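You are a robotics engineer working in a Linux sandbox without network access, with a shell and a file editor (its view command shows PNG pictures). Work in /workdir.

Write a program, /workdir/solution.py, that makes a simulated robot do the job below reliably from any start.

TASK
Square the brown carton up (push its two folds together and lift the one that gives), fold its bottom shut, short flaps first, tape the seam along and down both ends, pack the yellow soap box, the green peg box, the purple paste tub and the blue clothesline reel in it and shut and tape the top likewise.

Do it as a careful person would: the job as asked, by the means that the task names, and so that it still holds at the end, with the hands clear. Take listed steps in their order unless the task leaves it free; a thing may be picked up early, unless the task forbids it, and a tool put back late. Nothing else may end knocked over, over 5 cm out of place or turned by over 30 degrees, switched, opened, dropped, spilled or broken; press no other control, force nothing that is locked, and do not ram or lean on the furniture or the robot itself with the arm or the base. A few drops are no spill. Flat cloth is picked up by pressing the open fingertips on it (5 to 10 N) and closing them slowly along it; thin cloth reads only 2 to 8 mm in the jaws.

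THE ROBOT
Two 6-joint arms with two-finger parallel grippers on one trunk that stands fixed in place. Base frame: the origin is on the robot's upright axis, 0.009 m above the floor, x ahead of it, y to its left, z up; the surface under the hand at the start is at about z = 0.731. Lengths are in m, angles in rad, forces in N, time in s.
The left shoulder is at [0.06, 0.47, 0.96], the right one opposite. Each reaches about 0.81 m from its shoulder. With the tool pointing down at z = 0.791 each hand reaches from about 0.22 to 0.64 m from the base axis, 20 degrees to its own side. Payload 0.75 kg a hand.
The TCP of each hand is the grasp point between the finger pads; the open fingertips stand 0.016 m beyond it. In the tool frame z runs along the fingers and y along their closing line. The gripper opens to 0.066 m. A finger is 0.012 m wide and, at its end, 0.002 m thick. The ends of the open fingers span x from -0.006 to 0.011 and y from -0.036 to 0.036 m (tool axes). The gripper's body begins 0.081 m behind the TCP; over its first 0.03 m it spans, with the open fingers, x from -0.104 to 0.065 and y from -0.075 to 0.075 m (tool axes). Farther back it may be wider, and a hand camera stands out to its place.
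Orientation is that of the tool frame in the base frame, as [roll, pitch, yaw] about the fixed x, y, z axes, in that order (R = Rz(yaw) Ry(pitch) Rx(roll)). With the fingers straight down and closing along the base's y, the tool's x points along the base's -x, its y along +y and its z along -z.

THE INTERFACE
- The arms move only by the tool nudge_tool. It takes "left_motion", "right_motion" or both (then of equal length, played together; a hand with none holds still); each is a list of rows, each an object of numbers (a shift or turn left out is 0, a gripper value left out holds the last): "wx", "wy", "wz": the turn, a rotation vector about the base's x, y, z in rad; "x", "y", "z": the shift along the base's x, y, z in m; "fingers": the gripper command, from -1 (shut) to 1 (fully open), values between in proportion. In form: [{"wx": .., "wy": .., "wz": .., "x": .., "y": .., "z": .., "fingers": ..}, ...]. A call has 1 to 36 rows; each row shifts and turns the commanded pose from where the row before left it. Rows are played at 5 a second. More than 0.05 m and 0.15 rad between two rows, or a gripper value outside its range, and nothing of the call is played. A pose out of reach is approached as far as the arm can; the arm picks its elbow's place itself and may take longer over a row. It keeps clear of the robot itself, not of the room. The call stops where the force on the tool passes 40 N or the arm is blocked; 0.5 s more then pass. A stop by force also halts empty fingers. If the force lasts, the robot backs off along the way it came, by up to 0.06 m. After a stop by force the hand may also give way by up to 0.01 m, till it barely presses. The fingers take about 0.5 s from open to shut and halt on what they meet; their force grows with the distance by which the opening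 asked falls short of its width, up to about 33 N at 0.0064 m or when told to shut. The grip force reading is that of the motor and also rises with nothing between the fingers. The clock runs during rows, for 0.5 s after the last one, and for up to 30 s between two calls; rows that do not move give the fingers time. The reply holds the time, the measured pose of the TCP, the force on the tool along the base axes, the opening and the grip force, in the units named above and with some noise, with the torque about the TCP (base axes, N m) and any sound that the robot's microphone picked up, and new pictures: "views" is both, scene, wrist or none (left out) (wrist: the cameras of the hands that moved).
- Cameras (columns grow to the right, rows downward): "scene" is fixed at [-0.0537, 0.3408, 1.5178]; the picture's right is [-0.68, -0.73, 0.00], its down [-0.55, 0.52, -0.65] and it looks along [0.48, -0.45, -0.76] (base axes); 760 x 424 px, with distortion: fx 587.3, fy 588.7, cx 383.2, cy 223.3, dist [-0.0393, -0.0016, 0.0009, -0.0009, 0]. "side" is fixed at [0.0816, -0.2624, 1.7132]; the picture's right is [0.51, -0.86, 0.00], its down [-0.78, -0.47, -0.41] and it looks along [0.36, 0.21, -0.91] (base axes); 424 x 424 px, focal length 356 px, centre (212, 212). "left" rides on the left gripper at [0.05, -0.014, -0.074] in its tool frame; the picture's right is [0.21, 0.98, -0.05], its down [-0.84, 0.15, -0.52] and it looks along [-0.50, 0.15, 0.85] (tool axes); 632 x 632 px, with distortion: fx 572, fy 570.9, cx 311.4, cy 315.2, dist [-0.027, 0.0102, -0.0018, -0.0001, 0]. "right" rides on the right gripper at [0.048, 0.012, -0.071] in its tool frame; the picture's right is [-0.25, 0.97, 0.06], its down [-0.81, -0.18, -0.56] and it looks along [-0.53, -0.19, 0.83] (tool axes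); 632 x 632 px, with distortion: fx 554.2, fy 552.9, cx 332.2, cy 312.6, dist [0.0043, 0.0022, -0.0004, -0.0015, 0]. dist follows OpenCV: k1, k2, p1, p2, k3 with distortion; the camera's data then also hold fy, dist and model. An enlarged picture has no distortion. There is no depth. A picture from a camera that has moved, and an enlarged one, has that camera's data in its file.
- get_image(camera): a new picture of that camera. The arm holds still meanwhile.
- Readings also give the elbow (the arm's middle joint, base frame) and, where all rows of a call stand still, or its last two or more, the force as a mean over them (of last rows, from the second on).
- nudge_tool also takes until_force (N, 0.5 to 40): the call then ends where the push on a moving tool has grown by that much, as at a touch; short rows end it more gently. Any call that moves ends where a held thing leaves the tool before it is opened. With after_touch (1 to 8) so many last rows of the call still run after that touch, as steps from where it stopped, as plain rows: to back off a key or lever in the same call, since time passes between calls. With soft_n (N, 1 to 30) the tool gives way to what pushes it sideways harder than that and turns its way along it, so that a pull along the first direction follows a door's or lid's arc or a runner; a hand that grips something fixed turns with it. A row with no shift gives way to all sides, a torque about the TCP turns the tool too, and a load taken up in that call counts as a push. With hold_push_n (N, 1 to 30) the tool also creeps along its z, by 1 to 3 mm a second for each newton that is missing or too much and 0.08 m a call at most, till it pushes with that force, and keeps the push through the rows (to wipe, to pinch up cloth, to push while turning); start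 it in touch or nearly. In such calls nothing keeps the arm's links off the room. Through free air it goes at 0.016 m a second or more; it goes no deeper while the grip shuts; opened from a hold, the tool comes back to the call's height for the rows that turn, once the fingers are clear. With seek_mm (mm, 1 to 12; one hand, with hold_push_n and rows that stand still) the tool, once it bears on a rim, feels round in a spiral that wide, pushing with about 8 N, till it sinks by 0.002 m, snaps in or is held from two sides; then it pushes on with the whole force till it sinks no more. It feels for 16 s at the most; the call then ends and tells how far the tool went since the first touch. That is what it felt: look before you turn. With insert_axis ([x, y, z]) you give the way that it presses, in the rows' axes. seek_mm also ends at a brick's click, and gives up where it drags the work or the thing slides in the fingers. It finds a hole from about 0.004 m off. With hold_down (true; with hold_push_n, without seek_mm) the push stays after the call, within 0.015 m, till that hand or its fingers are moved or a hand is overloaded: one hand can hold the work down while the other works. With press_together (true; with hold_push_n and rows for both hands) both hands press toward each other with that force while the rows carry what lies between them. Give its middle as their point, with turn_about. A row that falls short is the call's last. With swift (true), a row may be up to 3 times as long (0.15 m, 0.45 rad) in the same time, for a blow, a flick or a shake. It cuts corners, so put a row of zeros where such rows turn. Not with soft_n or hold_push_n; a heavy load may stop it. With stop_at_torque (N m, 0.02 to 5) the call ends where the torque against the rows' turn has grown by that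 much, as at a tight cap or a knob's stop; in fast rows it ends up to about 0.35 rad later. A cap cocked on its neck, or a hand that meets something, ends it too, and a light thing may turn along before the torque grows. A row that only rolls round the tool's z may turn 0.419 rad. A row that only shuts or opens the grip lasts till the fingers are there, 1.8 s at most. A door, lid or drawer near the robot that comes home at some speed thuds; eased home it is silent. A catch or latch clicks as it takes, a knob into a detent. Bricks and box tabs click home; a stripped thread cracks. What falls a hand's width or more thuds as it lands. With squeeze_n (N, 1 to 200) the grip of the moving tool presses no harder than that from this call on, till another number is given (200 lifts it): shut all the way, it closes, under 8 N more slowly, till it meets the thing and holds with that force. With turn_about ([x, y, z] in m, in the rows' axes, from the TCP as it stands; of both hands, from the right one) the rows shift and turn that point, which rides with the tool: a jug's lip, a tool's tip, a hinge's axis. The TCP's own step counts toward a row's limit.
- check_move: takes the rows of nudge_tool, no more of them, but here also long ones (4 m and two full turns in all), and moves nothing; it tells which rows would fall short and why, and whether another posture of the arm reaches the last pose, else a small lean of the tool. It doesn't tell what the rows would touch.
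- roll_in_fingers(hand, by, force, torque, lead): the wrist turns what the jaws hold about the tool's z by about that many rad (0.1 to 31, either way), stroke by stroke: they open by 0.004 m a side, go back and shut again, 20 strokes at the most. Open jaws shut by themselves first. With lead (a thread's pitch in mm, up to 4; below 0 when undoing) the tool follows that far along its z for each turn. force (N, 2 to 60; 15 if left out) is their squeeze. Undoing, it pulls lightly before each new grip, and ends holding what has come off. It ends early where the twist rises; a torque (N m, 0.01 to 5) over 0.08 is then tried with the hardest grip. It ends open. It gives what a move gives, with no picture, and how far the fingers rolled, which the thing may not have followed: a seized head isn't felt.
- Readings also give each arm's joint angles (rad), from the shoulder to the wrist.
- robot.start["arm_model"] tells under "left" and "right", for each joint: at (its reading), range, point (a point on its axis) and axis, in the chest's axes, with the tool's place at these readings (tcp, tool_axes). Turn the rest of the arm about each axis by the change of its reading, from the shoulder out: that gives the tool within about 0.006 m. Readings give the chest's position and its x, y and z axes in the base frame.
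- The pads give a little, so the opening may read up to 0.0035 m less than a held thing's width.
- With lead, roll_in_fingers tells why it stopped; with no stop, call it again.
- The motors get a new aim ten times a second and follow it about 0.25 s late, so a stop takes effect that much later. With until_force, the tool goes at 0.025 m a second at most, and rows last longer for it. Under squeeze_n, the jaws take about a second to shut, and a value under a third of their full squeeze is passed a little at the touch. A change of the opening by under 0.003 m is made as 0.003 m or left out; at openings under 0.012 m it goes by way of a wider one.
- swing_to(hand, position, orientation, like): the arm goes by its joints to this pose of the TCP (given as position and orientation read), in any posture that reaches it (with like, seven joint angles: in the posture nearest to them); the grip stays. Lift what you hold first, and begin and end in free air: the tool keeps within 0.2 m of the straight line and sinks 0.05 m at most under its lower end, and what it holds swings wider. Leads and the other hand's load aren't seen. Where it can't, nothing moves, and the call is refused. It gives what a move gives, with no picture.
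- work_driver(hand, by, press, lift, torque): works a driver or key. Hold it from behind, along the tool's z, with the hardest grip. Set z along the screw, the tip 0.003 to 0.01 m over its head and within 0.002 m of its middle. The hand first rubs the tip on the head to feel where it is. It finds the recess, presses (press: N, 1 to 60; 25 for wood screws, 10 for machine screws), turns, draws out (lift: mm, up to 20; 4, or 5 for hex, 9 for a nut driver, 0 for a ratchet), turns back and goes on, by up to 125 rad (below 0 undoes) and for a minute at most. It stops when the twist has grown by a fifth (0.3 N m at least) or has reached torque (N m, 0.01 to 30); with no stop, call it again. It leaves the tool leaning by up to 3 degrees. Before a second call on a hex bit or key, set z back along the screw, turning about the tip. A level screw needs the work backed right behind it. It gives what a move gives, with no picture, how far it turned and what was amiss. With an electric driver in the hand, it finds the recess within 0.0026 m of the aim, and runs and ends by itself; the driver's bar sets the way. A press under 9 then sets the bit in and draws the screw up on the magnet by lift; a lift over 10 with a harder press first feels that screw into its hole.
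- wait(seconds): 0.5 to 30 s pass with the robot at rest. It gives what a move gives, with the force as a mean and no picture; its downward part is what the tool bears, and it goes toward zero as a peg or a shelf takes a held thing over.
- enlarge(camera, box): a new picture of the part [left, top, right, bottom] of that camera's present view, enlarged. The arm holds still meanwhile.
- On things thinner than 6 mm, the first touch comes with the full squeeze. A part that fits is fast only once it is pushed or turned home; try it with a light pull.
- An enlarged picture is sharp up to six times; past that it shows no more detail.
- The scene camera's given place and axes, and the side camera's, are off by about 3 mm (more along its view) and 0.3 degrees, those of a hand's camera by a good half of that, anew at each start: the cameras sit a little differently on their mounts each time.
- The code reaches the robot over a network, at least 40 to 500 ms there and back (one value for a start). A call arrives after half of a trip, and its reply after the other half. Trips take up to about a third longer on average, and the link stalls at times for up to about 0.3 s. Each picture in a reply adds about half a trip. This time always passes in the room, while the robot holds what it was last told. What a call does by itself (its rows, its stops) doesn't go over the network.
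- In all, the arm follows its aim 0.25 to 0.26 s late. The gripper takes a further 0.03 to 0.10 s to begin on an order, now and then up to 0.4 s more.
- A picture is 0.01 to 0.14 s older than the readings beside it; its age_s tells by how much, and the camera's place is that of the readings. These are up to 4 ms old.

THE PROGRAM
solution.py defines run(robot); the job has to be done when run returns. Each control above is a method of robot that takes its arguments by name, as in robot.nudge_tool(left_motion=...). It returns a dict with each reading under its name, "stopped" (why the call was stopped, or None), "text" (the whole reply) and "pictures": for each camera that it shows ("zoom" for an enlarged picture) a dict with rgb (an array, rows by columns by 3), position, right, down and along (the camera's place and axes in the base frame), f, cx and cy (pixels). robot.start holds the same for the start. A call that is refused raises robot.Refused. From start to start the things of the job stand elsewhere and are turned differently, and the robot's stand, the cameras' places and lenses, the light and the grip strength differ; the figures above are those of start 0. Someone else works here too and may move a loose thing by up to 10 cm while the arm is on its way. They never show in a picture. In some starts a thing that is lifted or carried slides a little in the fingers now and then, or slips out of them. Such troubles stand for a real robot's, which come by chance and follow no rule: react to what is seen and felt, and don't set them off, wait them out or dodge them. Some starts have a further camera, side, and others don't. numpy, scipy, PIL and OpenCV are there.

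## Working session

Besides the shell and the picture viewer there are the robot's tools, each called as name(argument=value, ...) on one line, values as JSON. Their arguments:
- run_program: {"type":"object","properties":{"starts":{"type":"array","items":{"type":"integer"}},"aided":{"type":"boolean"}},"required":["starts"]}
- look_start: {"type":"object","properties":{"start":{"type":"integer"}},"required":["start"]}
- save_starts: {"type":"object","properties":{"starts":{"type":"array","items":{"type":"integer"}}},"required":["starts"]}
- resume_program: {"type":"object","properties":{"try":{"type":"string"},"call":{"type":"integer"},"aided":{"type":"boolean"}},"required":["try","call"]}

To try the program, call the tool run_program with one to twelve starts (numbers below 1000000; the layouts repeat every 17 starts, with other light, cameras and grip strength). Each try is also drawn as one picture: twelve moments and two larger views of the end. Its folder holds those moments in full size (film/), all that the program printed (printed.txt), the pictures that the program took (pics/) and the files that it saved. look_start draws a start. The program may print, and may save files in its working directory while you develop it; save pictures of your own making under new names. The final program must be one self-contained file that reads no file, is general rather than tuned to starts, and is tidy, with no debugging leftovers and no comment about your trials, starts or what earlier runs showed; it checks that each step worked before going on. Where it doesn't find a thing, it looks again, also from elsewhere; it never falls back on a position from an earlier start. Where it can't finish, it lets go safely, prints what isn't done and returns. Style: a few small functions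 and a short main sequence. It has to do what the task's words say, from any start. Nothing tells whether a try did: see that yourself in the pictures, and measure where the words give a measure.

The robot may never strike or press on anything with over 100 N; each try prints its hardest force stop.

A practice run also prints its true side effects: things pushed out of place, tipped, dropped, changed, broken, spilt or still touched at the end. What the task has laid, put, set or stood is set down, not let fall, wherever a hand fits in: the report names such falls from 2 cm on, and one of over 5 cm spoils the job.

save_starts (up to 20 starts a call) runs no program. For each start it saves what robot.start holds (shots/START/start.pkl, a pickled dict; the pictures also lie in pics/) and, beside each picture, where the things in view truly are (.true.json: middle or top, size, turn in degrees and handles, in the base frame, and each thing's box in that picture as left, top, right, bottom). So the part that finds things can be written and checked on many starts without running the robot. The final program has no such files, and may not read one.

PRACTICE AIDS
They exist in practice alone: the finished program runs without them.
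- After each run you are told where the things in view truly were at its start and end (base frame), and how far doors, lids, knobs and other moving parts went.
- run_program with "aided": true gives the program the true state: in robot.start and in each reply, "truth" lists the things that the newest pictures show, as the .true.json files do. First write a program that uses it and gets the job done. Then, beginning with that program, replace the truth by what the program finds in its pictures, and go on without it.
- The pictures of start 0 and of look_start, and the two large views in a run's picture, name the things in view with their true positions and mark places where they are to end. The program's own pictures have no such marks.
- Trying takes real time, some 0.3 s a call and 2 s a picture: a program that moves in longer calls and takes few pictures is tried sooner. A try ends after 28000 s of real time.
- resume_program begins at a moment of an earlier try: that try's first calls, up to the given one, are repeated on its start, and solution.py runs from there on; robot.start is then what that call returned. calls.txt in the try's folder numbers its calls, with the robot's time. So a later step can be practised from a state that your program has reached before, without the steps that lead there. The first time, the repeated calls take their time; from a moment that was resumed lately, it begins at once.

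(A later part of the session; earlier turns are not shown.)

```bash
cd /workdir && cat dev/core.py dev/vision.py
```

```text
from contextlib import suppress
from functools import partial
from itertools import product

import cv2
import numpy as np
from numpy.linalg import inv, norm
from scipy import ndimage
from scipy.spatial.transform import Rotation

# ---------------------------------------------------------------- geometry

X, Y, Z = np.eye(3)
NONE = np.zeros(3)
HANDS = ('left', 'right')


class Failed(Exception):
    """A step could not be done or did not work."""


def vec(*values):
    return np.array(values, float)


def unit(v):
    return np.asarray(v, float) / norm(v, axis=-1, keepdims=True)


def shorten(v, length):
    return v * length / max(length, norm(v))


def rot(axis, degrees):
    return Rotation.from_rotvec(unit(axis) * np.radians(degrees)).as_matrix()


def rotvec(R):
    return Rotation.from_matrix(R).as_rotvec()


def pose(p=(0, 0, 0), R=np.eye(3)):
    """4 x 4 transforms from positions and rotations."""
    T = np.zeros(np.broadcast_shapes(np.shape(p)[:-1], np.shape(R)[:-2]) + (4, 4))
    T[..., :3, :3], T[..., :3, 3], T[..., 3, 3] = R, p, 1
    return T


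def place(T, points):
    return np.asarray(points, float) @ T[:3, :3].T + T[:3, 3]


def aim(azimuth, down, roll=0):
    """Tool axes with the fingers toward `azimuth` and `down` degrees below level; at roll 0 its x is underneath."""
    return rot(Z, azimuth) @ rot(Y, 90 + down) @ rot(Z, roll)


def tip_at(p, R):
    """The tool pose that has the fingertips at p."""
    return pose(np.asarray(p, float) - .016 * R[:, 2], R)


def heading(T):
    return np.degrees(np.arctan2(-T[0, 1], T[1, 1]))


def level(T, height):
    """The upright pose over or under T at the given height."""
    return pose((*T[:2, 3], height), rot(Z, heading(T)))


def blend(A, B, s):
    """Poses at the fractions s of the straight way from A to B."""
    s = np.asarray(s, float)[:, None]
    turn = Rotation.from_rotvec(s * rotvec(B[:3, :3] @ A[:3, :3].T)).as_matrix()
    return pose(A[:3, 3] + s * (B[:3, 3] - A[:3, 3]), turn @ A[:3, :3])


def block(T, low, high):
    """An obstacle: the box between two corners, given in the frame T."""
    return T @ pose((vec(*low) + high) / 2), (vec(*high) - low) / 2


def block_distance(points, blocks):
    """Signed distance from each point to the nearest block; one with only a radius and a half height is a cylinder."""
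    best = np.full(points.shape[:-1], 1.)
    for T, half in blocks:
        d = np.abs((points - T[:3, 3]) @ T[:3, :3])
        d = (d if len(half) == 3 else np.stack([norm(d[..., :2], axis=-1), d[..., 2]], -1)) - half
        best = np.minimum(best, norm(np.maximum(d, 0), axis=-1) + np.minimum(d.max(-1), 0))
    return best


# ---------------------------------------------------------------- arms

UPPER, FORE, HAND, CRANK = .3058, .3, .1998, .1966
LIMITS = np.array([[-3., -1.78, .12, -3., -1.79, -3.], [3., 1.19, 3.05, 3., 2.15, 3.]])
FRICTION = vec(.005, .0085, .0085, .0016, .0025, .004)
SOFTNESS = vec(.0125, .006, .006, .0125, .0125, .035)
PALM = np.array([[x, y, -.098, .021] for x in (-.012, .012) for y in (-.056, -.02, .02, .056)]
                + [[x, y, -.09, .012] for x in (-.018, .018) for y in (-.068, .068)]
                + [[-.092, 0, -.112, .033], [-.05, 0, -.125, .025], [0, 0, -.135, .038], [0, 0, -.17, .036]])
FINGER = np.array([[0, .002, .011, .005], [0, .005, -.002, .009], [0, .007, -.02, .014],
                   [-.015, .009, -.043, .016], [.015, .009, -.043, .016], [0, .008, -.068, .02]])


def turn_about(axis, angles):
    return Rotation.from_rotvec(np.reshape(angles, (-1, 1)) * axis).as_matrix().reshape(np.shape(angles) + (3, 3))


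class Arm:
    """Kinematics, droop and outline of one arm, and where it was last sent."""

    def __init__(self, name):
        self.name = name
        self.side = 1 if name == 'left' else -1
        self.shoulder = vec(.06, .47 * self.side, .96)
        self.signs = vec(-self.side, 1, 1, -self.side, 1, -self.side)
        self.q = self.sent = self.sure = None
        self.offset, self.lead = np.zeros(6), np.zeros(6)
        self.opening, self.push, self.push_at = .066, NONE, .016 * Z
        self.load, self.mass, self.mass_at = np.zeros((0, 4)), 0., NONE

    def links(self, q):
        """Tool pose, elbow and wrist at the joint angles q."""
        base = turn_about(Z, q[..., 0])
        elbow = self.shoulder + UPPER * (base @ turn_about(Y, q[..., 1] + CRANK))[..., 2]
        fore = base @ turn_about(Y, q[..., 1] + q[..., 2])
        wrist = elbow + FORE * fore[..., 2]
        R = fore @ turn_about(Z, q[..., 3]) @ turn_about(Y, q[..., 4]) @ turn_about(Z, q[..., 5])
        return pose(wrist + HAND * R[..., 2], R), elbow, wrist

    def tool(self, q=None):
        return self.links(self.q if q is None else q)[0]

    def postures(self, T):
        """Both wrist postures for each tool pose; NaN where it is out of reach."""
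        d = T[..., :3, 3] - HAND * T[..., :3, 2] - self.shoulder
        r = norm(d, axis=-1)
        near = np.clip(r, .1, UPPER + FORE - .004)
        waist, slope = np.arctan2(d[..., 1], d[..., 0]), np.arccos(d[..., 2] / r)
        upper = slope - np.arccos((UPPER ** 2 + near ** 2 - FORE ** 2) / (2 * UPPER * near)) - CRANK
        fore = slope + np.arccos((FORE ** 2 + near ** 2 - UPPER ** 2) / (2 * FORE * near))
        M = np.swapaxes(turn_about(Z, waist) @ turn_about(Y, fore), -1, -2) @ T[..., :3, :3]
        bend = np.where(r == near, np.arccos(np.clip(M[..., 2, 2], -1, 1)), np.nan)
        return np.stack([np.stack([waist, upper, fore - upper, np.arctan2(s * M[..., 1, 2], s * M[..., 0, 2]), s * bend,
                                   np.arctan2(s * M[..., 2, 1], -s * M[..., 2, 0])], -1) for s in (1, -1)], -2)

    def trace(self, poses, q):
        """The joint path that follows the poses without a jump from q on, or None."""
        options = self.postures(poses)
        if np.isnan(options).any():
            return None
        path = []
        for pair in options:
            steps = (pair - q + np.pi) % (2 * np.pi) - np.pi
            q = q + steps[np.argmin(np.abs(steps).sum(1))]
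            path.append(q)
        path = np.array(path)
        return path if (path > LIMITS[0]).all() and (path < LIMITS[1]).all() else None

    def droop(self, q):
        """How far the soft joints yield to the weight of the arm and its load, and to its push."""
        T, elbow, wrist = self.links(q + 1e-5 * np.eye(7, 6))
        own = .027 * elbow[:, 2] + .033 * wrist[:, 2] + .007 * T[:, 2, 2]
        work = 9.81 * self.mass * T[:, 2] @ np.r_[self.mass_at, 1] + T[:, :3] @ np.r_[self.push_at, 1] @ self.push
        return ((own[6] - own[:6]) + SOFTNESS * (work[6] - work[:6])) / 1e-5

    def give(self):
        """The matrix of how far the point of push yields to a newton."""
        points = self.tool(self.q + 1e-5 * np.eye(7, 6))[:, :3] @ np.r_[self.push_at, 1]
        J = (points[:6] - points[6]).T / 1e-5
        return J * SOFTNESS @ J.T

    def strain(self, q):
        """The torque with which the load's weight would swivel it between the pads."""
        R = self.tool(q)[..., :3, :3]
        return 9.81 * self.mass * R[..., 2, :] @ np.cross(Y, self.mass_at - .01 * Z)

    def balls(self, q, opening=None):
        """Centres and radii of balls that cover the fingers, the hand, its load and the arm."""
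        half = (self.opening if opening is None else opening) / 2
        fingers = [(FINGER + [0, half, 0, 0]) * [1, s, 1, 1] for s in (1, -1)]
        local = np.vstack(fingers + [PALM, [[.052, -.013 * self.side, -.078, .016]], self.load])
        T, elbow, wrist = self.links(np.atleast_2d(q))
        centres = np.einsum('nij,kj->nki', T[:, :3, :3], local[:, :3]) + T[:, None, :3, 3]
        s = np.linspace(0, 1, 7)[:, None]
        limbs = [wrist[:, None] * (1 - s) + elbow[:, None] * s, elbow[:, None] * (1 - s[1:]) + self.shoulder * s[1:]]
        return np.concatenate([centres] + limbs, 1), np.r_[local[:, 3], np.full(11, .04), .06, .08]


def gap(balls, blocks, other=None):
    """Least clearance, at each point of a path, from the blocks, from the own upper arm and from other balls."""
    def apart(a, b):
        return (norm(a[0][:, :, None] - b[0][:, None], axis=-1) - a[1][:, None] - b[1]).min((1, 2))

    centres, radii = balls
    own = apart((centres[:, :-13], radii[:-13]), (centres[:, -5::2], radii[-5::2])) - .04
    least = np.minimum((block_distance(centres, blocks) - radii).min(1), own)
    return least if other is None else np.minimum(least, apart(balls, other) - .01)


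def fine(strokes):
    """Cuts the hands' equally long lists of poses into short steps; also gives the indices of the corners."""
    out = {hand: [poses[0][None]] for hand, poses in strokes.items()}
    corners = [0]
    for i in range(1, len(next(iter(strokes.values())))):
        size = max(max(norm(s[i][:3, 3] - s[i - 1][:3, 3]) / .012,
                       norm(rotvec(s[i][:3, :3] @ s[i - 1][:3, :3].T)) / .06) for s in strokes.values())
        n = int(size) + 1
        for hand, s in strokes.items():
            out[hand].append(blend(s[i - 1], s[i], np.arange(1, n + 1) / n))
        corners.append(corners[-1] + n)
    return {hand: np.concatenate(parts) for hand, parts in out.items()}, corners


class Motion:
    """Plans and plays the motions of both arms."""

    def __init__(self, robot):
        self.robot = robot
        self.reply, self.heard = robot.start, ''
        self.arms = {hand: Arm(hand) for hand in HANDS}
        self.random = np.random.default_rng(0)
        for hand in HANDS:
            self.resync(hand)

    def call(self, name, **arguments):
        reply = getattr(self.robot, name)(**arguments)
        if 'left_position' in reply:
            self.reply = reply
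        self.heard += str(reply.get('heard', ''))
        return reply

    def rest(self, seconds):
        for _ in range(seconds // 20):
            self.call('wait', seconds=20)

    def reading(self, hand):
        return pose(self.reply[hand + '_position'], Rotation.from_euler('xyz', self.reply[hand + '_orientation']).as_matrix())

    def joints(self, hand):
        """The true joint angles: the readings corrected by the motors' offsets."""
        arm = self.arms[hand]
        return np.delete(self.reply[hand + '_joint angles'], 2) * arm.signs + arm.offset

    def measured(self, hand):
        return self.arms[hand].tool(self.joints(hand))

    def force(self, hand):
        return vec(*self.reply[hand + '_ft_force'])

    def width(self, hand):
        return self.reply[hand + '_grip_width']

    def tool(self, hand):
        return self.arms[hand].tool()

    def other(self, hand):
        arm = self.arms[HANDS[hand == 'left']]
        return arm.balls(arm.q)

    def resync(self, hand):
        """After a stop the arm's command is what holds it where it was measured."""
        arm = self.arms[hand]
        arm.q, arm.lead, arm.push = self.joints(hand), np.zeros(6), NONE
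        arm.sent, arm.sure = arm.tool(arm.q - arm.offset - arm.droop(arm.q)), False

    def swing(self, hand, q):
        """Sends an arm in free air outright to a nearby posture. False if that was refused or stopped."""
        arm = self.arms[hand]
        motors = q - arm.offset - arm.droop(q)
        T = arm.tool(motors)
        try:
            reply = self.call('swing_to', hand=hand, position=T[:3, 3].tolist(),
                              orientation=Rotation.from_matrix(T[:3, :3]).as_euler('xyz').tolist(),
                              like=np.insert(motors * arm.signs, 2, 0).tolist())
        except self.robot.Refused:
            return False
        arm.q, arm.sent, arm.lead, arm.sure = q, T, np.zeros(6), True
        if reply['stopped']:
            self.resync(hand)
        return arm.sure

    def play(self, paths, corners=None, speed=.2, grip=None, push=None, **options):
        """Plays equally long joint paths, leading them by the joints' droop and friction. False if it was stopped."""
        cost = 1e-6
        for hand, path in paths.items():
            T = self.arms[hand].tool(path)
            turn = norm(rotvec(T[1:, :3, :3] @ np.swapaxes(T[:-1, :3, :3], 1, 2)), axis=1)
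            shift = norm(np.diff(T[:, :3, 3], axis=0), axis=1)
            cost = np.maximum(cost, np.max([shift / min(speed / 5, .034), turn / min(speed * 1.2, .1),
                                            np.abs(np.diff(path, axis=0)).max(1) / .12], 0))
        pushes = {hand: (self.arms[hand].push, (push or {}).get(hand, self.arms[hand].push)) for hand in paths}
        cost = np.maximum(cost, max(norm(b - a) for a, b in pushes.values()) / 2.5 / len(cost))
        clock = np.r_[0, np.cumsum(cost)]
        marks = clock[[0, -1] if corners is None else corners]
        ticks = np.concatenate([np.linspace(a, b, int(b - a) + 2)[1:] for a, b in zip(marks, marks[1:])])
        for part in np.array_split(ticks, (len(ticks) + 35) // 36):
            rows = {hand + '_motion': [] for hand in paths}
            for (hand, path), tick in product(paths.items(), part):
                self.arms[hand].push = np.average(pushes[hand], 0, (clock[-1] - tick, tick))
                q = np.array([np.interp(tick, clock, joint) for joint in path.T])
                rows[hand + '_motion'].append(self.row(hand, q, (grip or {}).get(hand)))
            reply = self.call('nudge_tool', **rows, **options)
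            if reply['stopped'] or 'out of reach' in reply['text']:
                for hand in paths:
                    self.resync(hand)
                return False
        return True

    def row(self, hand, q, opening):
        """The row of nudge_tool that takes the arm on to q."""
        arm = self.arms[hand]
        arm.lead = np.clip(arm.lead + .7 * (q - arm.q), -FRICTION, FRICTION)
        T = arm.tool(q - arm.offset - arm.droop(q) + arm.lead)
        shift, turn = shorten(T[:3, 3] - arm.sent[:3, 3], .049), shorten(rotvec(T[:3, :3] @ arm.sent[:3, :3].T), .149)
        row = dict(zip(('x', 'y', 'z', 'wx', 'wy', 'wz'), map(float, np.r_[shift, turn])))
        arm.q, arm.sent = q, pose(arm.sent[:3, 3] + shift, Rotation.from_rotvec(turn).as_matrix() @ arm.sent[:3, :3])
        if opening is not None:
            arm.opening, row['fingers'] = opening, float(np.clip(opening / .033 - 1, -1, 1))
        return row

    def move(self, strokes, speed=.12, **options):
        """Straight moves through the given poses, both hands in step. False if it was stopped."""
        count = max(map(len, strokes.values()))
        poses, corners = fine({hand: [self.tool(hand), *s] + [s[-1]] * (count - len(s)) for hand, s in strokes.items()})
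        paths = {hand: self.arms[hand].trace(poses[hand], self.arms[hand].q) for hand in poses}
        if any(path is None for path in paths.values()):
            raise Failed('a pose is out of reach')
        return self.play(paths, corners, speed, **options)

    def press(self, push, **options):
        """Changes the forces with which the hands push where they stand."""
        return self.move({hand: [self.tool(hand)] for hand in push}, push=push, **options)
< truncated lines 336-706 >
...      solids.append(place(wall, cuboid((-.002, -half - .001, -high), (.002, half + .001, high))))
        flap = cuboid((-.002, .003 - half, 0), (.002, half - .003, .086))
        solids.append(place(wall @ pose(high * Z, rot(Y, -angle)), flap))
        solids.append(place(wall @ pose(-high * Z, rot(Y, 180 + flaps[4])), flap))
    return {'brown orange': solids}


def gun_shape():
    """The origin is amid the handle, x runs toward the roller, and z is up as the gun lies."""
    handle = np.vstack([cuboid((-x, -y, -z), (.069, y, z)) for x, y, z in (.056, .008, .011) + .004 * np.eye(3)])
    strip = np.array([(x, y, z) for x, y in ((.172, .052), (.224, -.04)) for z in (-.024, .024)])
    tape = [cylinder(.125, .025, .0545, -.024, .024), strip, cylinder(*ROLLER[:2], .0125, -.024, .024)]
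    return {'red': [handle, *(cylinder(.125, .025, .0365, z, z + .001) for z in (-.025, .024))], 'red orange yellow': [handle] + tape}


def board_shape(length, width):
    return {'brown orange yellow green blue purple': [cuboid((-length / 2, -width / 2, 0), (length / 2, width / 2, .012))]}


def leaflet_shape():
    return {'grey brown orange': [np.array([(x, y, z) for x, z in ((0, 0), (.145, .265), (.193, 0)) for y in (-.21, .21)])]}


def box_shape(colour, length, width, height):
    return {colour: [cuboid((-length / 2, -width / 2, 0), (length / 2, width / 2, height))]}


def round_shape(colour, width, height):
    return {colour: [cylinder(0, 0, width / 2, 0, height)]}


GOODS = {'soap box': (partial(box_shape, 'yellow'), (.09, .05, .034)),
         'peg box': (partial(box_shape, 'green'), (.1, .052, .038)),
         'clothesline reel': (partial(round_shape, 'blue'), (.054, .037)),
         'paste tub': (partial(round_shape, 'purple'), (.05, .038))}
SCREENS = {'gun': [block(pose(), low, high) for low, high in (((.068, -.04, -.03), (.16, .025, -.026)),
                                                              ((.16, -.048, -.03), (.25, -.005, -.026)),
                                                              ((.088, -.012, -.022), (.162, .062, .022)))]}
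ROLLER = vec(.2345, -.0335, 0)
ON_TABLE = (.02, .02, .001, 0, 0, .1)
IN_HAND = (.003, .002, .003, .06, .15, .08)
SURE = .5


class Bench(Motion):
    """The robot with its cameras and with what it knows of the things on the table."""

    def __init__(self, robot):
        super().__init__(robot)
        self.first = {camera: View(camera, picture) for camera, picture in robot.start['pictures'].items()}
        self.fixed = [camera for camera in self.first if camera not in HANDS]
        self.mounts = {hand: inv(self.reading(hand)) @ self.first[hand].T for hand in HANDS}
        self.errors = {camera: np.zeros(6) for camera in self.first}
        self.things, self.walls, self.table, self.edge = {}, [], None, None
        for view in self.first.values():
            self.register(view)

    def register(self, view):
        view.given = self.joints(view.camera) - self.arms[view.camera].offset if view.camera in HANDS else view.T
        self.locate(view)
        view.hide([arm.balls(self.joints(hand), self.width(hand)) for hand, arm in self.arms.items()])
        view.blocks = self.screens()
        return view

    def screens(self):
        """The blocks of each thing that may hide another."""
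        return {name: list(thing.blocks(False)) for name, thing in self.things.items() if name not in ('board', 'leaflet')}

    def locate(self, view):
        """Puts a view's camera where it truly was, as far as the robot's errors are known."""
        error = twist(self.errors[view.camera])
        if view.camera in HANDS:
            arm = self.arms[view.camera]
            view.T = arm.tool(view.given + arm.offset) @ self.mounts[view.camera] @ error
        else:
            view.T = pose(view.given[:3, 3]) @ error @ pose(R=view.given[:3, :3])

    def view(self, camera, thing=None):
        """A new picture; that of a fixed camera is enlarged round the thing."""
        if thing and camera in self.fixed:
            uv = self.first[camera].project(thing.corners())
            box = np.clip([uv.min(0) - 20, uv.max(0) + 20], 0, self.first[camera].hidden.shape[::-1]).astype(int)
            if np.ptp(box, axis=0).min() > 30:
                picture = self.call('enlarge', camera=camera, box=box.ravel().tolist())['pictures']['zoom']
                return self.register(View(camera, picture))
        return self.register(View(camera, self.call('get_image', camera=camera)['pictures'][camera]))

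    def views(self, thing, enlarged=True):
        """New pictures from the fixed cameras and from the hands' cameras that face the thing."""
        for held in filter(lambda t: t.hand, self.things.values()):
            held.T = self.measured(held.hand) @ inv(held.grip)
        hands = [hand for hand in HANDS
                 if np.mean(unit(place(inv(self.measured(hand) @ self.mounts[hand]), thing.corners()))[:, 2] > .85) > .2]
        return [self.view(camera, enlarged and thing) for camera in self.fixed + hands]

    def room(self, *but):
        """The obstacles: the table, the wall, the robot's shelf and all things but the named and the held ones."""
        blocks = [block(np.eye(4), (0, -1.2, .5), (1.5, 1.2, self.table)), block(pose(SHELF_EDGE), (-.5, -.6, -.06), (0, .6, 0))]
        for name, thing in self.things.items():
            if name == 'leaflet':
                blocks.append(block(thing.T @ pose(R=rot(Y, 28.7)), (0, -.21, 0), (.03, .21, .3)))
            elif name not in but and not thing.hand:
                blocks += thing.blocks(name != 'gun')
        return blocks + self.walls

    def map_table(self, views):
        """Finds the table's edge from its colour and from the things on it; its right end touches a wall."""
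        grid = np.insert(np.dstack(np.mgrid[.1:1.1:.01, -1.2:.6:.01]), 2, self.table, 2)
        bare = sum(sample(view.evidence('table'), view.project(grid)) for view in views) > 0
        points = [grid[ndimage.binary_opening(bare, iterations=3)]] + [thing.corners() for thing in self.things.values()]
        self.edge = cv2.convexHull(np.float32(np.vstack(points)[:, :2]))
        corners, ahead = cv2.approxPolyDP(self.edge, .015, True)[:, 0], self.things['leaflet'].T[:2, 0]
        start, (x, y) = max(zip(corners, np.roll(corners, -1, 0) - corners), key=lambda side: side[1] @ ahead - .8 * norm(side[1]))
        self.walls = [block(pose((*start, 0), turn_about(Z, np.arctan2(y, x))), (-.6, -.3, 0), (1, 0, 2))]

    def crowding(self, thing, enough):
        """The cost of a thing's standing over the table's edge or near to something else."""
        corners = thing.corners()
        points = np.vstack([corners, (corners + np.roll(corners, 2, 0)) / 2])
        inside = min(cv2.pointPolygonTest(self.edge, corner[:2], True) for corner in corners)
        return 300 * (max(0, -inside) + max(0, enough - block_distance(points, self.room(thing.name)[1:]).min()))

    def best_place(self, thing, places, costs):
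        """Of (cost, pose) pairs, the pose of the thing at which the sum of what `costs` yields is least."""
        now, best = thing.T, (np.inf, None)
        for total, thing.T in sorted(places, key=lambda p: p[0]):
            terms = costs(thing.T)
            while total < best[0] and (term := next(terms, None)) is not None:
                total += term
            best = min(best, (total, thing.T), key=lambda b: b[0])
        if best[1] is not None: thing.T = best[1]; print('   place', thing.name[:6], (thing.T[:2, 3] * 1e3).round(), round(np.degrees(np.arctan2(thing.T[1, 0], thing.T[0, 0]))), round(best[0], 1), np.round(list(costs(thing.T)), 1))  # dev
        thing.T = now
        if best[1] is None:
            raise Failed(f'there is no place for the {thing.name}')
        return best[1]

    def rate(self, hand, candidates, opening, but=('carton',), enough=.01):
        """The cost of the best of the strokes."""
        return self.choose(hand, candidates, self.room(*but), opening, None, enough)[0]

    def go(self, hand, candidates, opening=None, but=('carton',), enough=.01, other=None):
        """Takes a hand to the start of the best stroke, which may touch the things named in `but`; gives the stroke."""
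        _, stroke, path = self.choose(hand, candidates, self.room(*but), opening, other, enough)
        if path is None:
            raise Failed(f'the {hand} hand cannot reach its work')
        if opening not in (None, self.arms[hand].opening):
            self.grip({hand: opening})
        self.travel(hand, path[0], self.room())
        return stroke

    def onward(self, hand, candidates):
        """The best of the strokes on the carton that the hand can go straight on to."""
        stroke = self.choose(hand, candidates, self.room('carton'), enough=.01, from_here=True)[1]
        if stroke is None:
            raise Failed(f'the {hand} hand cannot reach its work')
        return stroke

    def approach(self, hand, thing, strokes, opening):
        """Goes to the start of one of the strokes() on a thing, and again if the thing is then seen elsewhere."""
        for _ in range(4):
            stroke, before = self.go(hand, strokes(), opening, (thing.name,), .003), thing.T
            try:
                if self.look(thing) < .01:
                    return list(thing.T @ inv(before) @ stroke)
            except Failed:
                self.find(hand, thing, .14, range(-45, 46, 9))
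        raise Failed(f'the {thing.name} does not stay in its place')

    def watch(self, hand, thing, turn=0, roll=0, down=50, distance=.4):
        """Takes a hand to where its camera sees the thing and where it hides little of it from the fixed cameras."""
        arm, corners, candidates = self.arms[hand], thing.corners(), []
        x, y, _ = corners.mean(0) - arm.shoulder
        screens = [screen for name, blocks in self.screens().items() if name != thing.name for screen in blocks]
        for more_turn, more_down, nearer in product((0, -20, 20, -40, 40), (0, -15, 15, -30), (0, .08, -.08)):
            R = aim(np.degrees(np.arctan2(y, x)) + turn + more_turn, down + more_down, roll + 90)
            T = pose(corners.mean(0), R) @ pose((nearer - distance) * Z, rot(X, -2)) @ inv(self.mounts[hand])
            q = arm.postures(T)[0]
            if not np.isnan(q).any():
                eyes = [self.first[camera].T[:3, 3] for camera in self.fixed]
                hidden = np.mean([covers(arm.balls(q), eye, corners - eye) for eye in eyes])
                hidden += screened(place(T, self.mounts[hand][:3, 3]), corners, screens).mean()
                candidates.append((abs(more_turn) / 40 + abs(more_down) / 40 + abs(nearer) * 5 + 4 * hidden, [T]))
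        self.go(hand, candidates, .066, (), .04, self.other(hand))

    def calibrate(self, views):
        """Finds the joints' offsets and the cameras' true places from views of the flat carton."""
        def cameras(values):
            values = values.reshape(-1, 6)
            self.errors = dict(zip(self.errors, values[2:]))
            for arm, offset in zip(self.arms.values(), values):
                arm.q, arm.offset = arm.q + offset - arm.offset, offset
            for view in [*views, *self.first.values()]:
                self.locate(view)

        spread = [(.01, .01, .006, 0, 0, .03) + (0,) * 6] + 2 * [(.01, .01, .01, .025, .025, .025)]
        spread += [np.repeat((.0017, .003) if camera in HANDS else (.004, .005), 3) for camera in self.errors]
        return self.things['carton'].fit(views, np.concatenate(spread), .06, cameras)

    def discover(self, thing, views, radius, turns, forms=()):
        """Searches the views for a thing on the table; gives the share of its outline that is confirmed."""
        thing.search(views, radius, turns, np.clip(np.ptp(thing.corners(), axis=0).max() / 25, .008, .015))
        self.things[thing.name] = thing
        return thing.fit(views, ON_TABLE + forms)

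    def find(self, hand, thing, radius, turns, forms=()):
        """Looks for a thing from one place after another."""
        centre, form = thing.T, thing.form
        for turn, down in ((0, 65), (40, 50), (-40, 50)):
            thing.T, thing.form = centre, form
            self.watch(hand, thing, turn, down=down)
            if self.discover(thing, self.views(thing, False), radius, turns, forms) > SURE:
                return
        raise Failed(f'the {thing.name} is not to be seen')

    def look(self, thing, forms=(), spread=ON_TABLE):
        """Sees anew where a thing is, also if it has been moved; gives how far it is from where it was expected."""
        before = thing.T, thing.form
        expected = thing.corners()
        if thing.fit(self.views(thing), spread + forms, .03) < SURE:
            thing.T, thing.form = before
            if self.discover(thing, self.views(thing, False), .12, range(-30, 31, 10), forms) < SURE:
                thing.T, thing.form = before
                raise Failed(f'the {thing.name} is not as expected')
        return norm(thing.corners() - expected, axis=1).mean()

    def carry(self, hand, thing, mass, mass_at=NONE):
        """Makes the thing that a hand has shut on that hand's load."""
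        thing.hand, thing.grip = hand, inv(thing.T) @ self.measured(hand)
        self.arms[hand].mass, self.arms[hand].mass_at = mass, place(inv(thing.grip), mass_at)

    def check_grip(self, thing, push_at=NONE, guesses=()):
        """Sees how a thing lies in the fingers; gives the tool's pose in its frame, less the arm's present error."""
        def cameras(error):
            for view in views:
                self.locate(view)
                view.T = pose(-error * (view.camera != arm.name)) @ view.T
            errors.append(error)

        def fitted(grip):
            thing.T, thing.grip = tool @ inv(grip), grip
            return thing.fit(views, np.r_[IN_HAND, 0 * thing.form, .005, .005, .005], .03, cameras), thing.T, errors[-1]

        arm, errors = self.arms[thing.hand], []
        if self.width(thing.hand) < .012:
            raise Failed(f'the {thing.name} is not in the hand')
        views, tool = self.views(thing), self.measured(thing.hand)
        _, thing.T, error = max(map(fitted, (thing.grip, *guesses)), key=lambda seen: seen[0])
        thing.grip, corners = inv(thing.T) @ tool, thing.corners()
        arm.load = np.insert(place(inv(tool), corners[::len(corners) // 50 * 2 + 1]), 3, .003, 1)
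        arm.push_at, thing.T = place(inv(thing.grip), push_at), pose(error) @ thing.T
        return inv(thing.T) @ tool

    def release(self, thing, opening, height):
        """Lets go of a thing, which comes to stand at the given height."""
        arm = self.arms[thing.hand]
        thing.T, thing.hand = level(arm.tool() @ inv(thing.grip), height), None
        arm.load, arm.mass, arm.push, arm.push_at = np.zeros((0, 4)), 0., NONE, .016 * Z
        self.grip({arm.name: min(opening, .066)}, squeeze_n=200)
```

```bash
cd /workdir && sed -n 334,446p dev/core.py; rm -rf /tmp/dump/*; cat dev/log.py
```

```text
        """Changes the forces with which the hands push where they stand."""
        return self.move({hand: [self.tool(hand)] for hand in push}, push=push, **options)

    def leave(self, hand, T, *shifts):
        """Ends a hand's push and moves it away by the shifts, which are given in the axes of T."""
        if self.arms[hand].push.any():
            self.press({hand: NONE})
        self.move({hand: [pose(T[:3, :3] @ shift) @ self.tool(hand) for shift in shifts]})

    def lag(self, hand):
        """From where the point of push is to where it should be."""
        at = self.arms[hand].push_at
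        return place(self.tool(hand), at) - place(self.measured(hand), at)

    def follow(self, strokes, limit=8., speed=.06, bear=NONE, **options):
        """Moves pose by pose with the force `bear`, and across it with a limited push that makes up for the lag."""
        across = np.eye(3) - np.outer(bear, bear) / max(bear @ bear, 1e-9)
        for i in range(max(map(len, strokes.values()))):
            push = {}
            for hand in strokes:
                arm = self.arms[hand]
                more = np.linalg.solve(arm.give() + .0012 * np.eye(3), across @ self.lag(hand))
                push[hand] = bear + shorten(across @ (arm.push + more), limit)
            if not self.move({hand: [s[min(i, len(s) - 1)]] for hand, s in strokes.items()}, speed, push=push, **options):
                return False
        return True

    def grip(self, openings, **options):
        rows = {hand + '_motion': [self.row(hand, self.arms[hand].q, w) for _ in range(3)] for hand, w in openings.items()}
        if self.call('nudge_tool', **rows, **options)['stopped']:
            for hand in openings:
                self.arms[hand].sure = False

    def choose(self, hand, candidates, blocks, opening=None, other=None, enough=.025, from_here=False):
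        """Of (cost, stroke) pairs, the stroke that the arm follows best; gives its cost, poses and joint path."""
        arm, best = self.arms[hand], (np.inf, None, None)
        for cost, stroke in sorted(candidates, key=lambda c: c[0]):
            if cost >= best[0]:
                break
            poses = fine({hand: [arm.tool()] * from_here + stroke})[0][hand]
            for q in [arm.q] if from_here else arm.postures(poses[0]):
                path = arm.trace(poses, q)
                if path is None:
                    continue
                total = (cost + 20 * max(0, .15 - np.min([path - LIMITS[0], LIMITS[1] - path]))
                         + 4 * max(0, np.abs(np.diff(path, axis=0)).max(initial=0) - .2) + .05 * np.abs(q - arm.q).max()
                         + 20 * max(0, .3 - np.abs(path[:, 4]).min())
                         + 100 * max(0, norm(arm.links(path)[2] - arm.shoulder, axis=1).max() - .58))
                if total < best[0]:
                    total += 200 * max(0, enough - gap(arm.balls(path, opening), blocks, other).min())
                if total < best[0]:
                    best = total, stroke, path
        return best

    def swept(self, hand, poses):
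        """The balls that an arm fills on its way through the poses."""
        arm = self.arms[hand]
        path = arm.trace(fine({hand: [arm.tool()] + poses})[0][hand], arm.q)
        centres, radii = arm.balls(arm.q if path is None else path[::3])
        return centres.reshape(1, -1, 3), np.tile(radii, len(centres)) - .01

    def route(self, hand, goal, blocks):
        """A joint path to the posture `goal` that keeps clear of the blocks and the other arm and spares the grip."""
        arm, other = self.arms[hand], self.other(hand)
        ends = np.array([arm.q, goal])
        spare, strains = gap(arm.balls(ends), blocks, other), np.r_[-.13, .13, arm.strain(ends)]

        def line(a, b):
            return np.linspace(a, b, int(np.max(np.abs(b - a) / vec(.03, .03, .04, .08, .08, .1))) + 2)

        def free(a, b):
            path = line(a, b)
            if np.ptp(np.r_[strains, arm.strain(path)]) > np.ptp(strains) + .01:
                return False
            away = np.abs((path[:, None] - ends) * vec(1, 1, 1, .4, .4, .4)).max(2)
            needed = np.minimum(.03, (spare - .003 + .06 * away).min(1))
            return all((gap(arm.balls(path[k::4]), blocks, other) > needed[k::4]).all() for k in (0, 2, 1, 3) if k < len(path))

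        trees = [[(arm.q,)], [(goal,)]]
        chain = (arm.q, goal) if free(arm.q, goal) else None
        for attempt in range(1500):
            if chain:
                return np.concatenate([line(a, b) for a, b in zip(chain, chain[1:])])
            grown, far = trees[attempt % 2], trees[1 - attempt % 2]
            q = ends[0] + np.repeat(self.random.random(2), 3) * (ends[1] - ends[0]) - vec(0, .3, .1, 0, 0, 0)
            q = np.clip(q + self.random.normal(size=6) * vec(.2, .2, .2, .3, .4, .3) * min(2.5, .5 + attempt / 80), *LIMITS)
            branch = min(grown, key=lambda b: norm(b[-1] - q) + .3 * len(b))
            q = next((p for p in (q, (q + 2 * branch[-1]) / 3) if free(branch[-1], p)), None)
            if q is not None:
                grown.append(branch + (q,))
                twig = min(far, key=lambda b: norm(b[-1] - q))
                if free(q, twig[-1]):
                    chain = (grown[-1] + twig[::-1])[::-1 if attempt % 2 else 1]
        raise Failed(f'the {hand} arm finds no free way')

    def travel(self, hand, goal, blocks, speed=.2):
        """Takes the arm through free air to the posture `goal`; it swings by its joints where the wrist is straight."""
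        arm = self.arms[hand]

        def cover(part):
            if abs(part[0, 4]) < .15 and all(self.swing(hand, q) for q in part[::-8][::-1]):
                return True
            return self.play({hand: np.vstack([arm.q, part[np.abs(part - arm.q).sum(1).argmin():]])}, speed=speed)

        for _ in range(3):
            path = self.route(hand, goal, blocks)
            parts = np.split(path, np.flatnonzero(np.diff(np.abs(path[:, 4]) < .15)) + 1)
            if all(map(cover, parts)) and np.abs(self.joints(hand) - goal).max() < .8:
                if not arm.sure:
                    self.swing(hand, goal)
                return
            self.resync(hand)
        raise Failed(f'the {hand} arm does not get to its place')
"""debug wrapper round Bench"""
import traceback,sys,pickle,os,glob,copy
from vis import *
np.set_printoptions(precision=3,suppress=True,linewidth=220)
NAMES={'soap box':'yellow soap box','peg box':'green peg box','paste tub':'purple paste tub','clothesline reel':'blue clothesline reel','gun':'red tape gun','board':'goods board','leaflet':'carton leaflet'}
def yaw(T): return np.degrees(np.arctan2(-T[0,1],T[1,1]))
def mm(v): return '('+' '.join(f'{x*1e3:.0f}' for x in v)+')'
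def deg(v): return mm(np.degrees(v)/1e3)
_fit=Thing.fit
def fit(t,views,*a,**k): t.before=(t.T,t.form,t.grip,a[:2]); t.q=_fit(t,views,*a,**k); LAST[:]=views; return t.q
VERB=0; DUMP=1; os.makedirs('/tmp/dump',exist_ok=True); Thing.hand=Thing.grip=Thing.home=None; View.blocks={}; Thing.fit=fit; LAST=[]
class Log(Bench):
    heard=''
    def __init__(s,robot):
        s.n=s.moved=0; s.T={}; s.tiles=[]; s.upd(robot.start); Bench.__init__(s,robot)
    def upd(s,r):
        for t in r.get('truth') or []: s.T[t.get('name','carton leaflet')]=dict(t,n=s.n)
    def call(s,name,**k):
        r=Bench.call(s,name,**k); s.n+=1; s.upd(r)
        if name not in('get_image','enlarge'): s.moved=s.n
        known=('stops so far','t:','left_','right_','chest','left joints allow','right joints allow')
        ex=[l for l in r['text'].split('\n') if l and not l.startswith(known)] if name not in('get_image','enlarge') else []
        if ex: print(f'[{s.n}]',' / '.join(e.split('; the commanded')[0][:150] for e in ex).replace('heard: ',''),end=' ' if len(ex)==1 and 'heard' in ex[0] else '\n')
        return r
    def err(s,name):
        th=s.things[name]; t=s.T.get(NAMES.get(name,'brown carton'))
        if not t: return '?'
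        if name=='carton': K,f=s.true_carton(); return mm(th.T[:3,3]-K[:3,3])+f" r{deg(rotvec(th.T[:3,:3]@K[:3,:3].T))} "+' '.join(f'{a:.0f}/{b:.0f}' for a,b in zip(th.form,f))
        if name=='gun': a,b=th.T[:3,3]-t['handles'][0],place(th.T,(.0935,.0167,0))-t['centre']; return mm(a)+mm(a+(b-a)*2.5)
        c=np.vstack(sum(th.shape(*th.form).values(),[])); p=place(th.T,(c.min(0)+c.max(0))/2)
        return mm(p-t['centre'])+f" {(yaw(th.T)-t['yaw']+45)%90-45:.0f} "+(mm(np.sort(np.ptp(c,axis=0))-np.sort(t['size'])) if len(th.form) else '')
    def true_carton(s):
        nm=max(t['n'] for k,t in s.T.items() if k.startswith('brown'))
        T={k[13:]:t for k,t in s.T.items() if k.startswith('brown') and t['n']>=s.moved}
        a=s.a=next((180-T[k]['now'] if k[0]=='b' else T[k]['now'] for k in('back wall','left wall','right wall') if k in T),getattr(s,'a',2))
        d=.17*vec(0,-np.cos(np.radians(a)),np.sin(np.radians(a))); mid=dict(front=-d/2,back=d/2,left=.12*Y,right=-.12*Y); A=[];B=[]
        for w,c in mid.items():
            for e,sg in(('top',1),('bottom',-1)):
                k=f'{w} {e} flap'
                if k in T: A.append(c+X*sg*(.0505 if w in('front','back') else .0465)); B.append(T[k]['pivot'])
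        if '' in T: A.append(-d/2-.002*Z); B.append(T['']['centre'])
        if len(A)<3: return np.eye(4),np.zeros(5)
        A=np.array(A);B=np.array(B); R=Rotation.align_vectors(B-B.mean(0),A-A.mean(0))[0].as_matrix(); M=pose(B.mean(0)-R@A.mean(0),R)
        up=R[2,0]>.7; K=M@pose(R=rot(Y,90 if up else -90))@pose(.0505*Z)
        return K,[(a-90)*(-1 if up else 1)]+[T.get(f"{w} {'top' if up else 'bottom'} flap",{}).get('now',np.nan) for w in (('front','left','back','right') if up else ('back','left','front','right'))]
    def note(s,tag=''):
        s.call('get_image',camera=s.fixed[-1]); K,f=s.true_carton()
        print('  ',s.n,tag,mm(place(K,-.0505*Z)),f'y{yaw(K):.0f} t{deg(np.arcsin(K[2,:2]))}',*[f'{a:.0f}' for a in f],'lag',*[mm(rot(Z,-yaw(K))@s.lag(h)) for h in HANDS])
    def go(s,hand,c,*a,**k):
        r=Bench.go(s,hand,c,*a,**k)
        if VERB: i=[i for i,x in enumerate(c) if x[1] is r][0]; print('  ',s.n,'go',hand,i,'of',len(c),f'{c[i][0]:.1f}',deg(s.arms[hand].q))
        return r
    def play(s,paths,*a,**k):
        r=Bench.play(s,paths,*a,**k)
        if VERB>1 and 'gun' in s.things and s.things['gun'].hand: s.gunnote()
        elif VERB>1 and a and a[0] is not None: s.note(' '.join(h[0]+mm(s.force(h)/1e3) for h in paths))
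        return r
    def gunnote(s):
        s.call('get_image',camera='right'); t=s.T['red tape gun']; H=s.measured('right'); h,c=place(inv(H),t['handles'][0]),place(inv(H),t['centre']); d=c-h; e=np.array(t['centre'])-t['handles'][0]
        print('  ',s.n,f"al{np.degrees(np.arctan2(d[2],d[0])):.0f} tw{np.degrees(np.arcsin(-d[1]/norm(d)))-10:.0f} el{np.degrees(np.arcsin(-e[2]/norm(e))):.0f} h{mm(h)} F{s.reply['right_finger_force']:.0f} w{s.width('right')*1e3:.1f}",mm(s.force('right')/1e3),'lag',mm(s.lag('right')),f"s{s.arms['right'].strain(s.arms['right'].q):.2f}")
    def roller(s,K):
        s.call('get_image',camera='right'); t=s.T['red tape gun']; G=s.measured('right')@inv(s.H); h,c=place(inv(G),t['handles'][0]),place(inv(G),t['centre']); d=c-h-vec(.0936,.0165,0)
        D=pose(h,Rotation.from_rotvec((0,-d[2]/.0936,d[1]/.0936)).as_matrix()); print('  ',s.n,'roller',mm(place(inv(K)@G,ROLLER)),'true',mm(place(inv(K)@G@D,ROLLER)))
    def inside(s):
        K=s.true_carton()[0]; print('  ',*[k[:4]+mm(p)+f"t{t['tilt']}" for k in GOODS for t in [s.T[NAMES[k]]] for p in [place(inv(K),t['centre'])] if abs(p[1])<.13])
    def show(s,thing,tag):
        sheet([overlay(v,[thing],size=380,tag=f'{s.n} {v.camera}') for v in LAST[-4:]],4,f'look{s.n}.jpg')
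        r=s.robot,s.first,s.reply; s.robot=s.first=None; s.reply={k:v for k,v in s.reply.items() if k!='pictures'}; DUMP and pickle.dump((s,thing,LAST),open(f'/tmp/dump/{os.path.basename(os.getcwd())}_{s.n}.pkl','wb')); s.robot,s.first,s.reply=r
        print('  ',s.n,tag,thing.name[:6],f'q{thing.q:.2f}',mm(thing.T[:2,3])+f'{yaw(thing.T):.0f}','err',s.err(thing.name))
    def look(s,thing,*a,**k):
        try: return Bench.look(s,thing,*a,**k)
        finally: s.show(thing,'look')
    def check_grip(s,thing,*a,**k):
        s.H=H=Bench.check_grip(s,thing,*a,**k); s.show(thing,f'held{mm(H[:3,3])}a{np.degrees(np.arctan2(H[0,2],-H[2,2])):.0f} w{s.width(thing.hand)*1e3:.0f}'); return H
    def failed(s,e):
        for f in (sys.stdout,s.out): print('!!',s.n,e,[f'{f.name}:{f.lineno}' for f in traceback.extract_tb(e.__traceback__)[1:]],file=f)
    def save(s,stage):
        r=s.robot; s.robot=None; os.makedirs('st',exist_ok=True); pickle.dump((stage,s),open('st/'+'_'.join(f'{v:.4f}' for v in key(s.reply))+'.pkl','wb')); s.robot=r
def key(r): return np.r_[r['left_position'],r['right_position']]
def main(robot,stages,last=None,tries=3,verb=0):
    global VERB; VERB=verb
    from job3 import attempt
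    out=sys.stdout; sys.stdout=open('log.txt','w',1); Log.out=out
    first=0
    if robot.start['t']>1:
        f=[f for f in sorted(glob.glob('/workdir/runs/*/st/*_*_*.pkl')) if np.abs(vec(*os.path.basename(f)[:-4].split('_'))-key(robot.start)).max()<.002][-1]; first,b=pickle.load(open(f,'rb')); b.robot=robot
    else: b=Log(robot)
    for i,(words,step) in list(enumerate(stages))[first:last]:
        if attempt(b,step,tries): print('FAILED',b.n,words); print('FAILED',b.n,words,file=out); return
        b.save(i+1); print(f'== {b.n} done:',words)
        if i==0: print('  ',*[k[:3]+b.err(k)+f'q{t.q:.1f}' for k,t in b.things.items()])
Log.walls=[]
```

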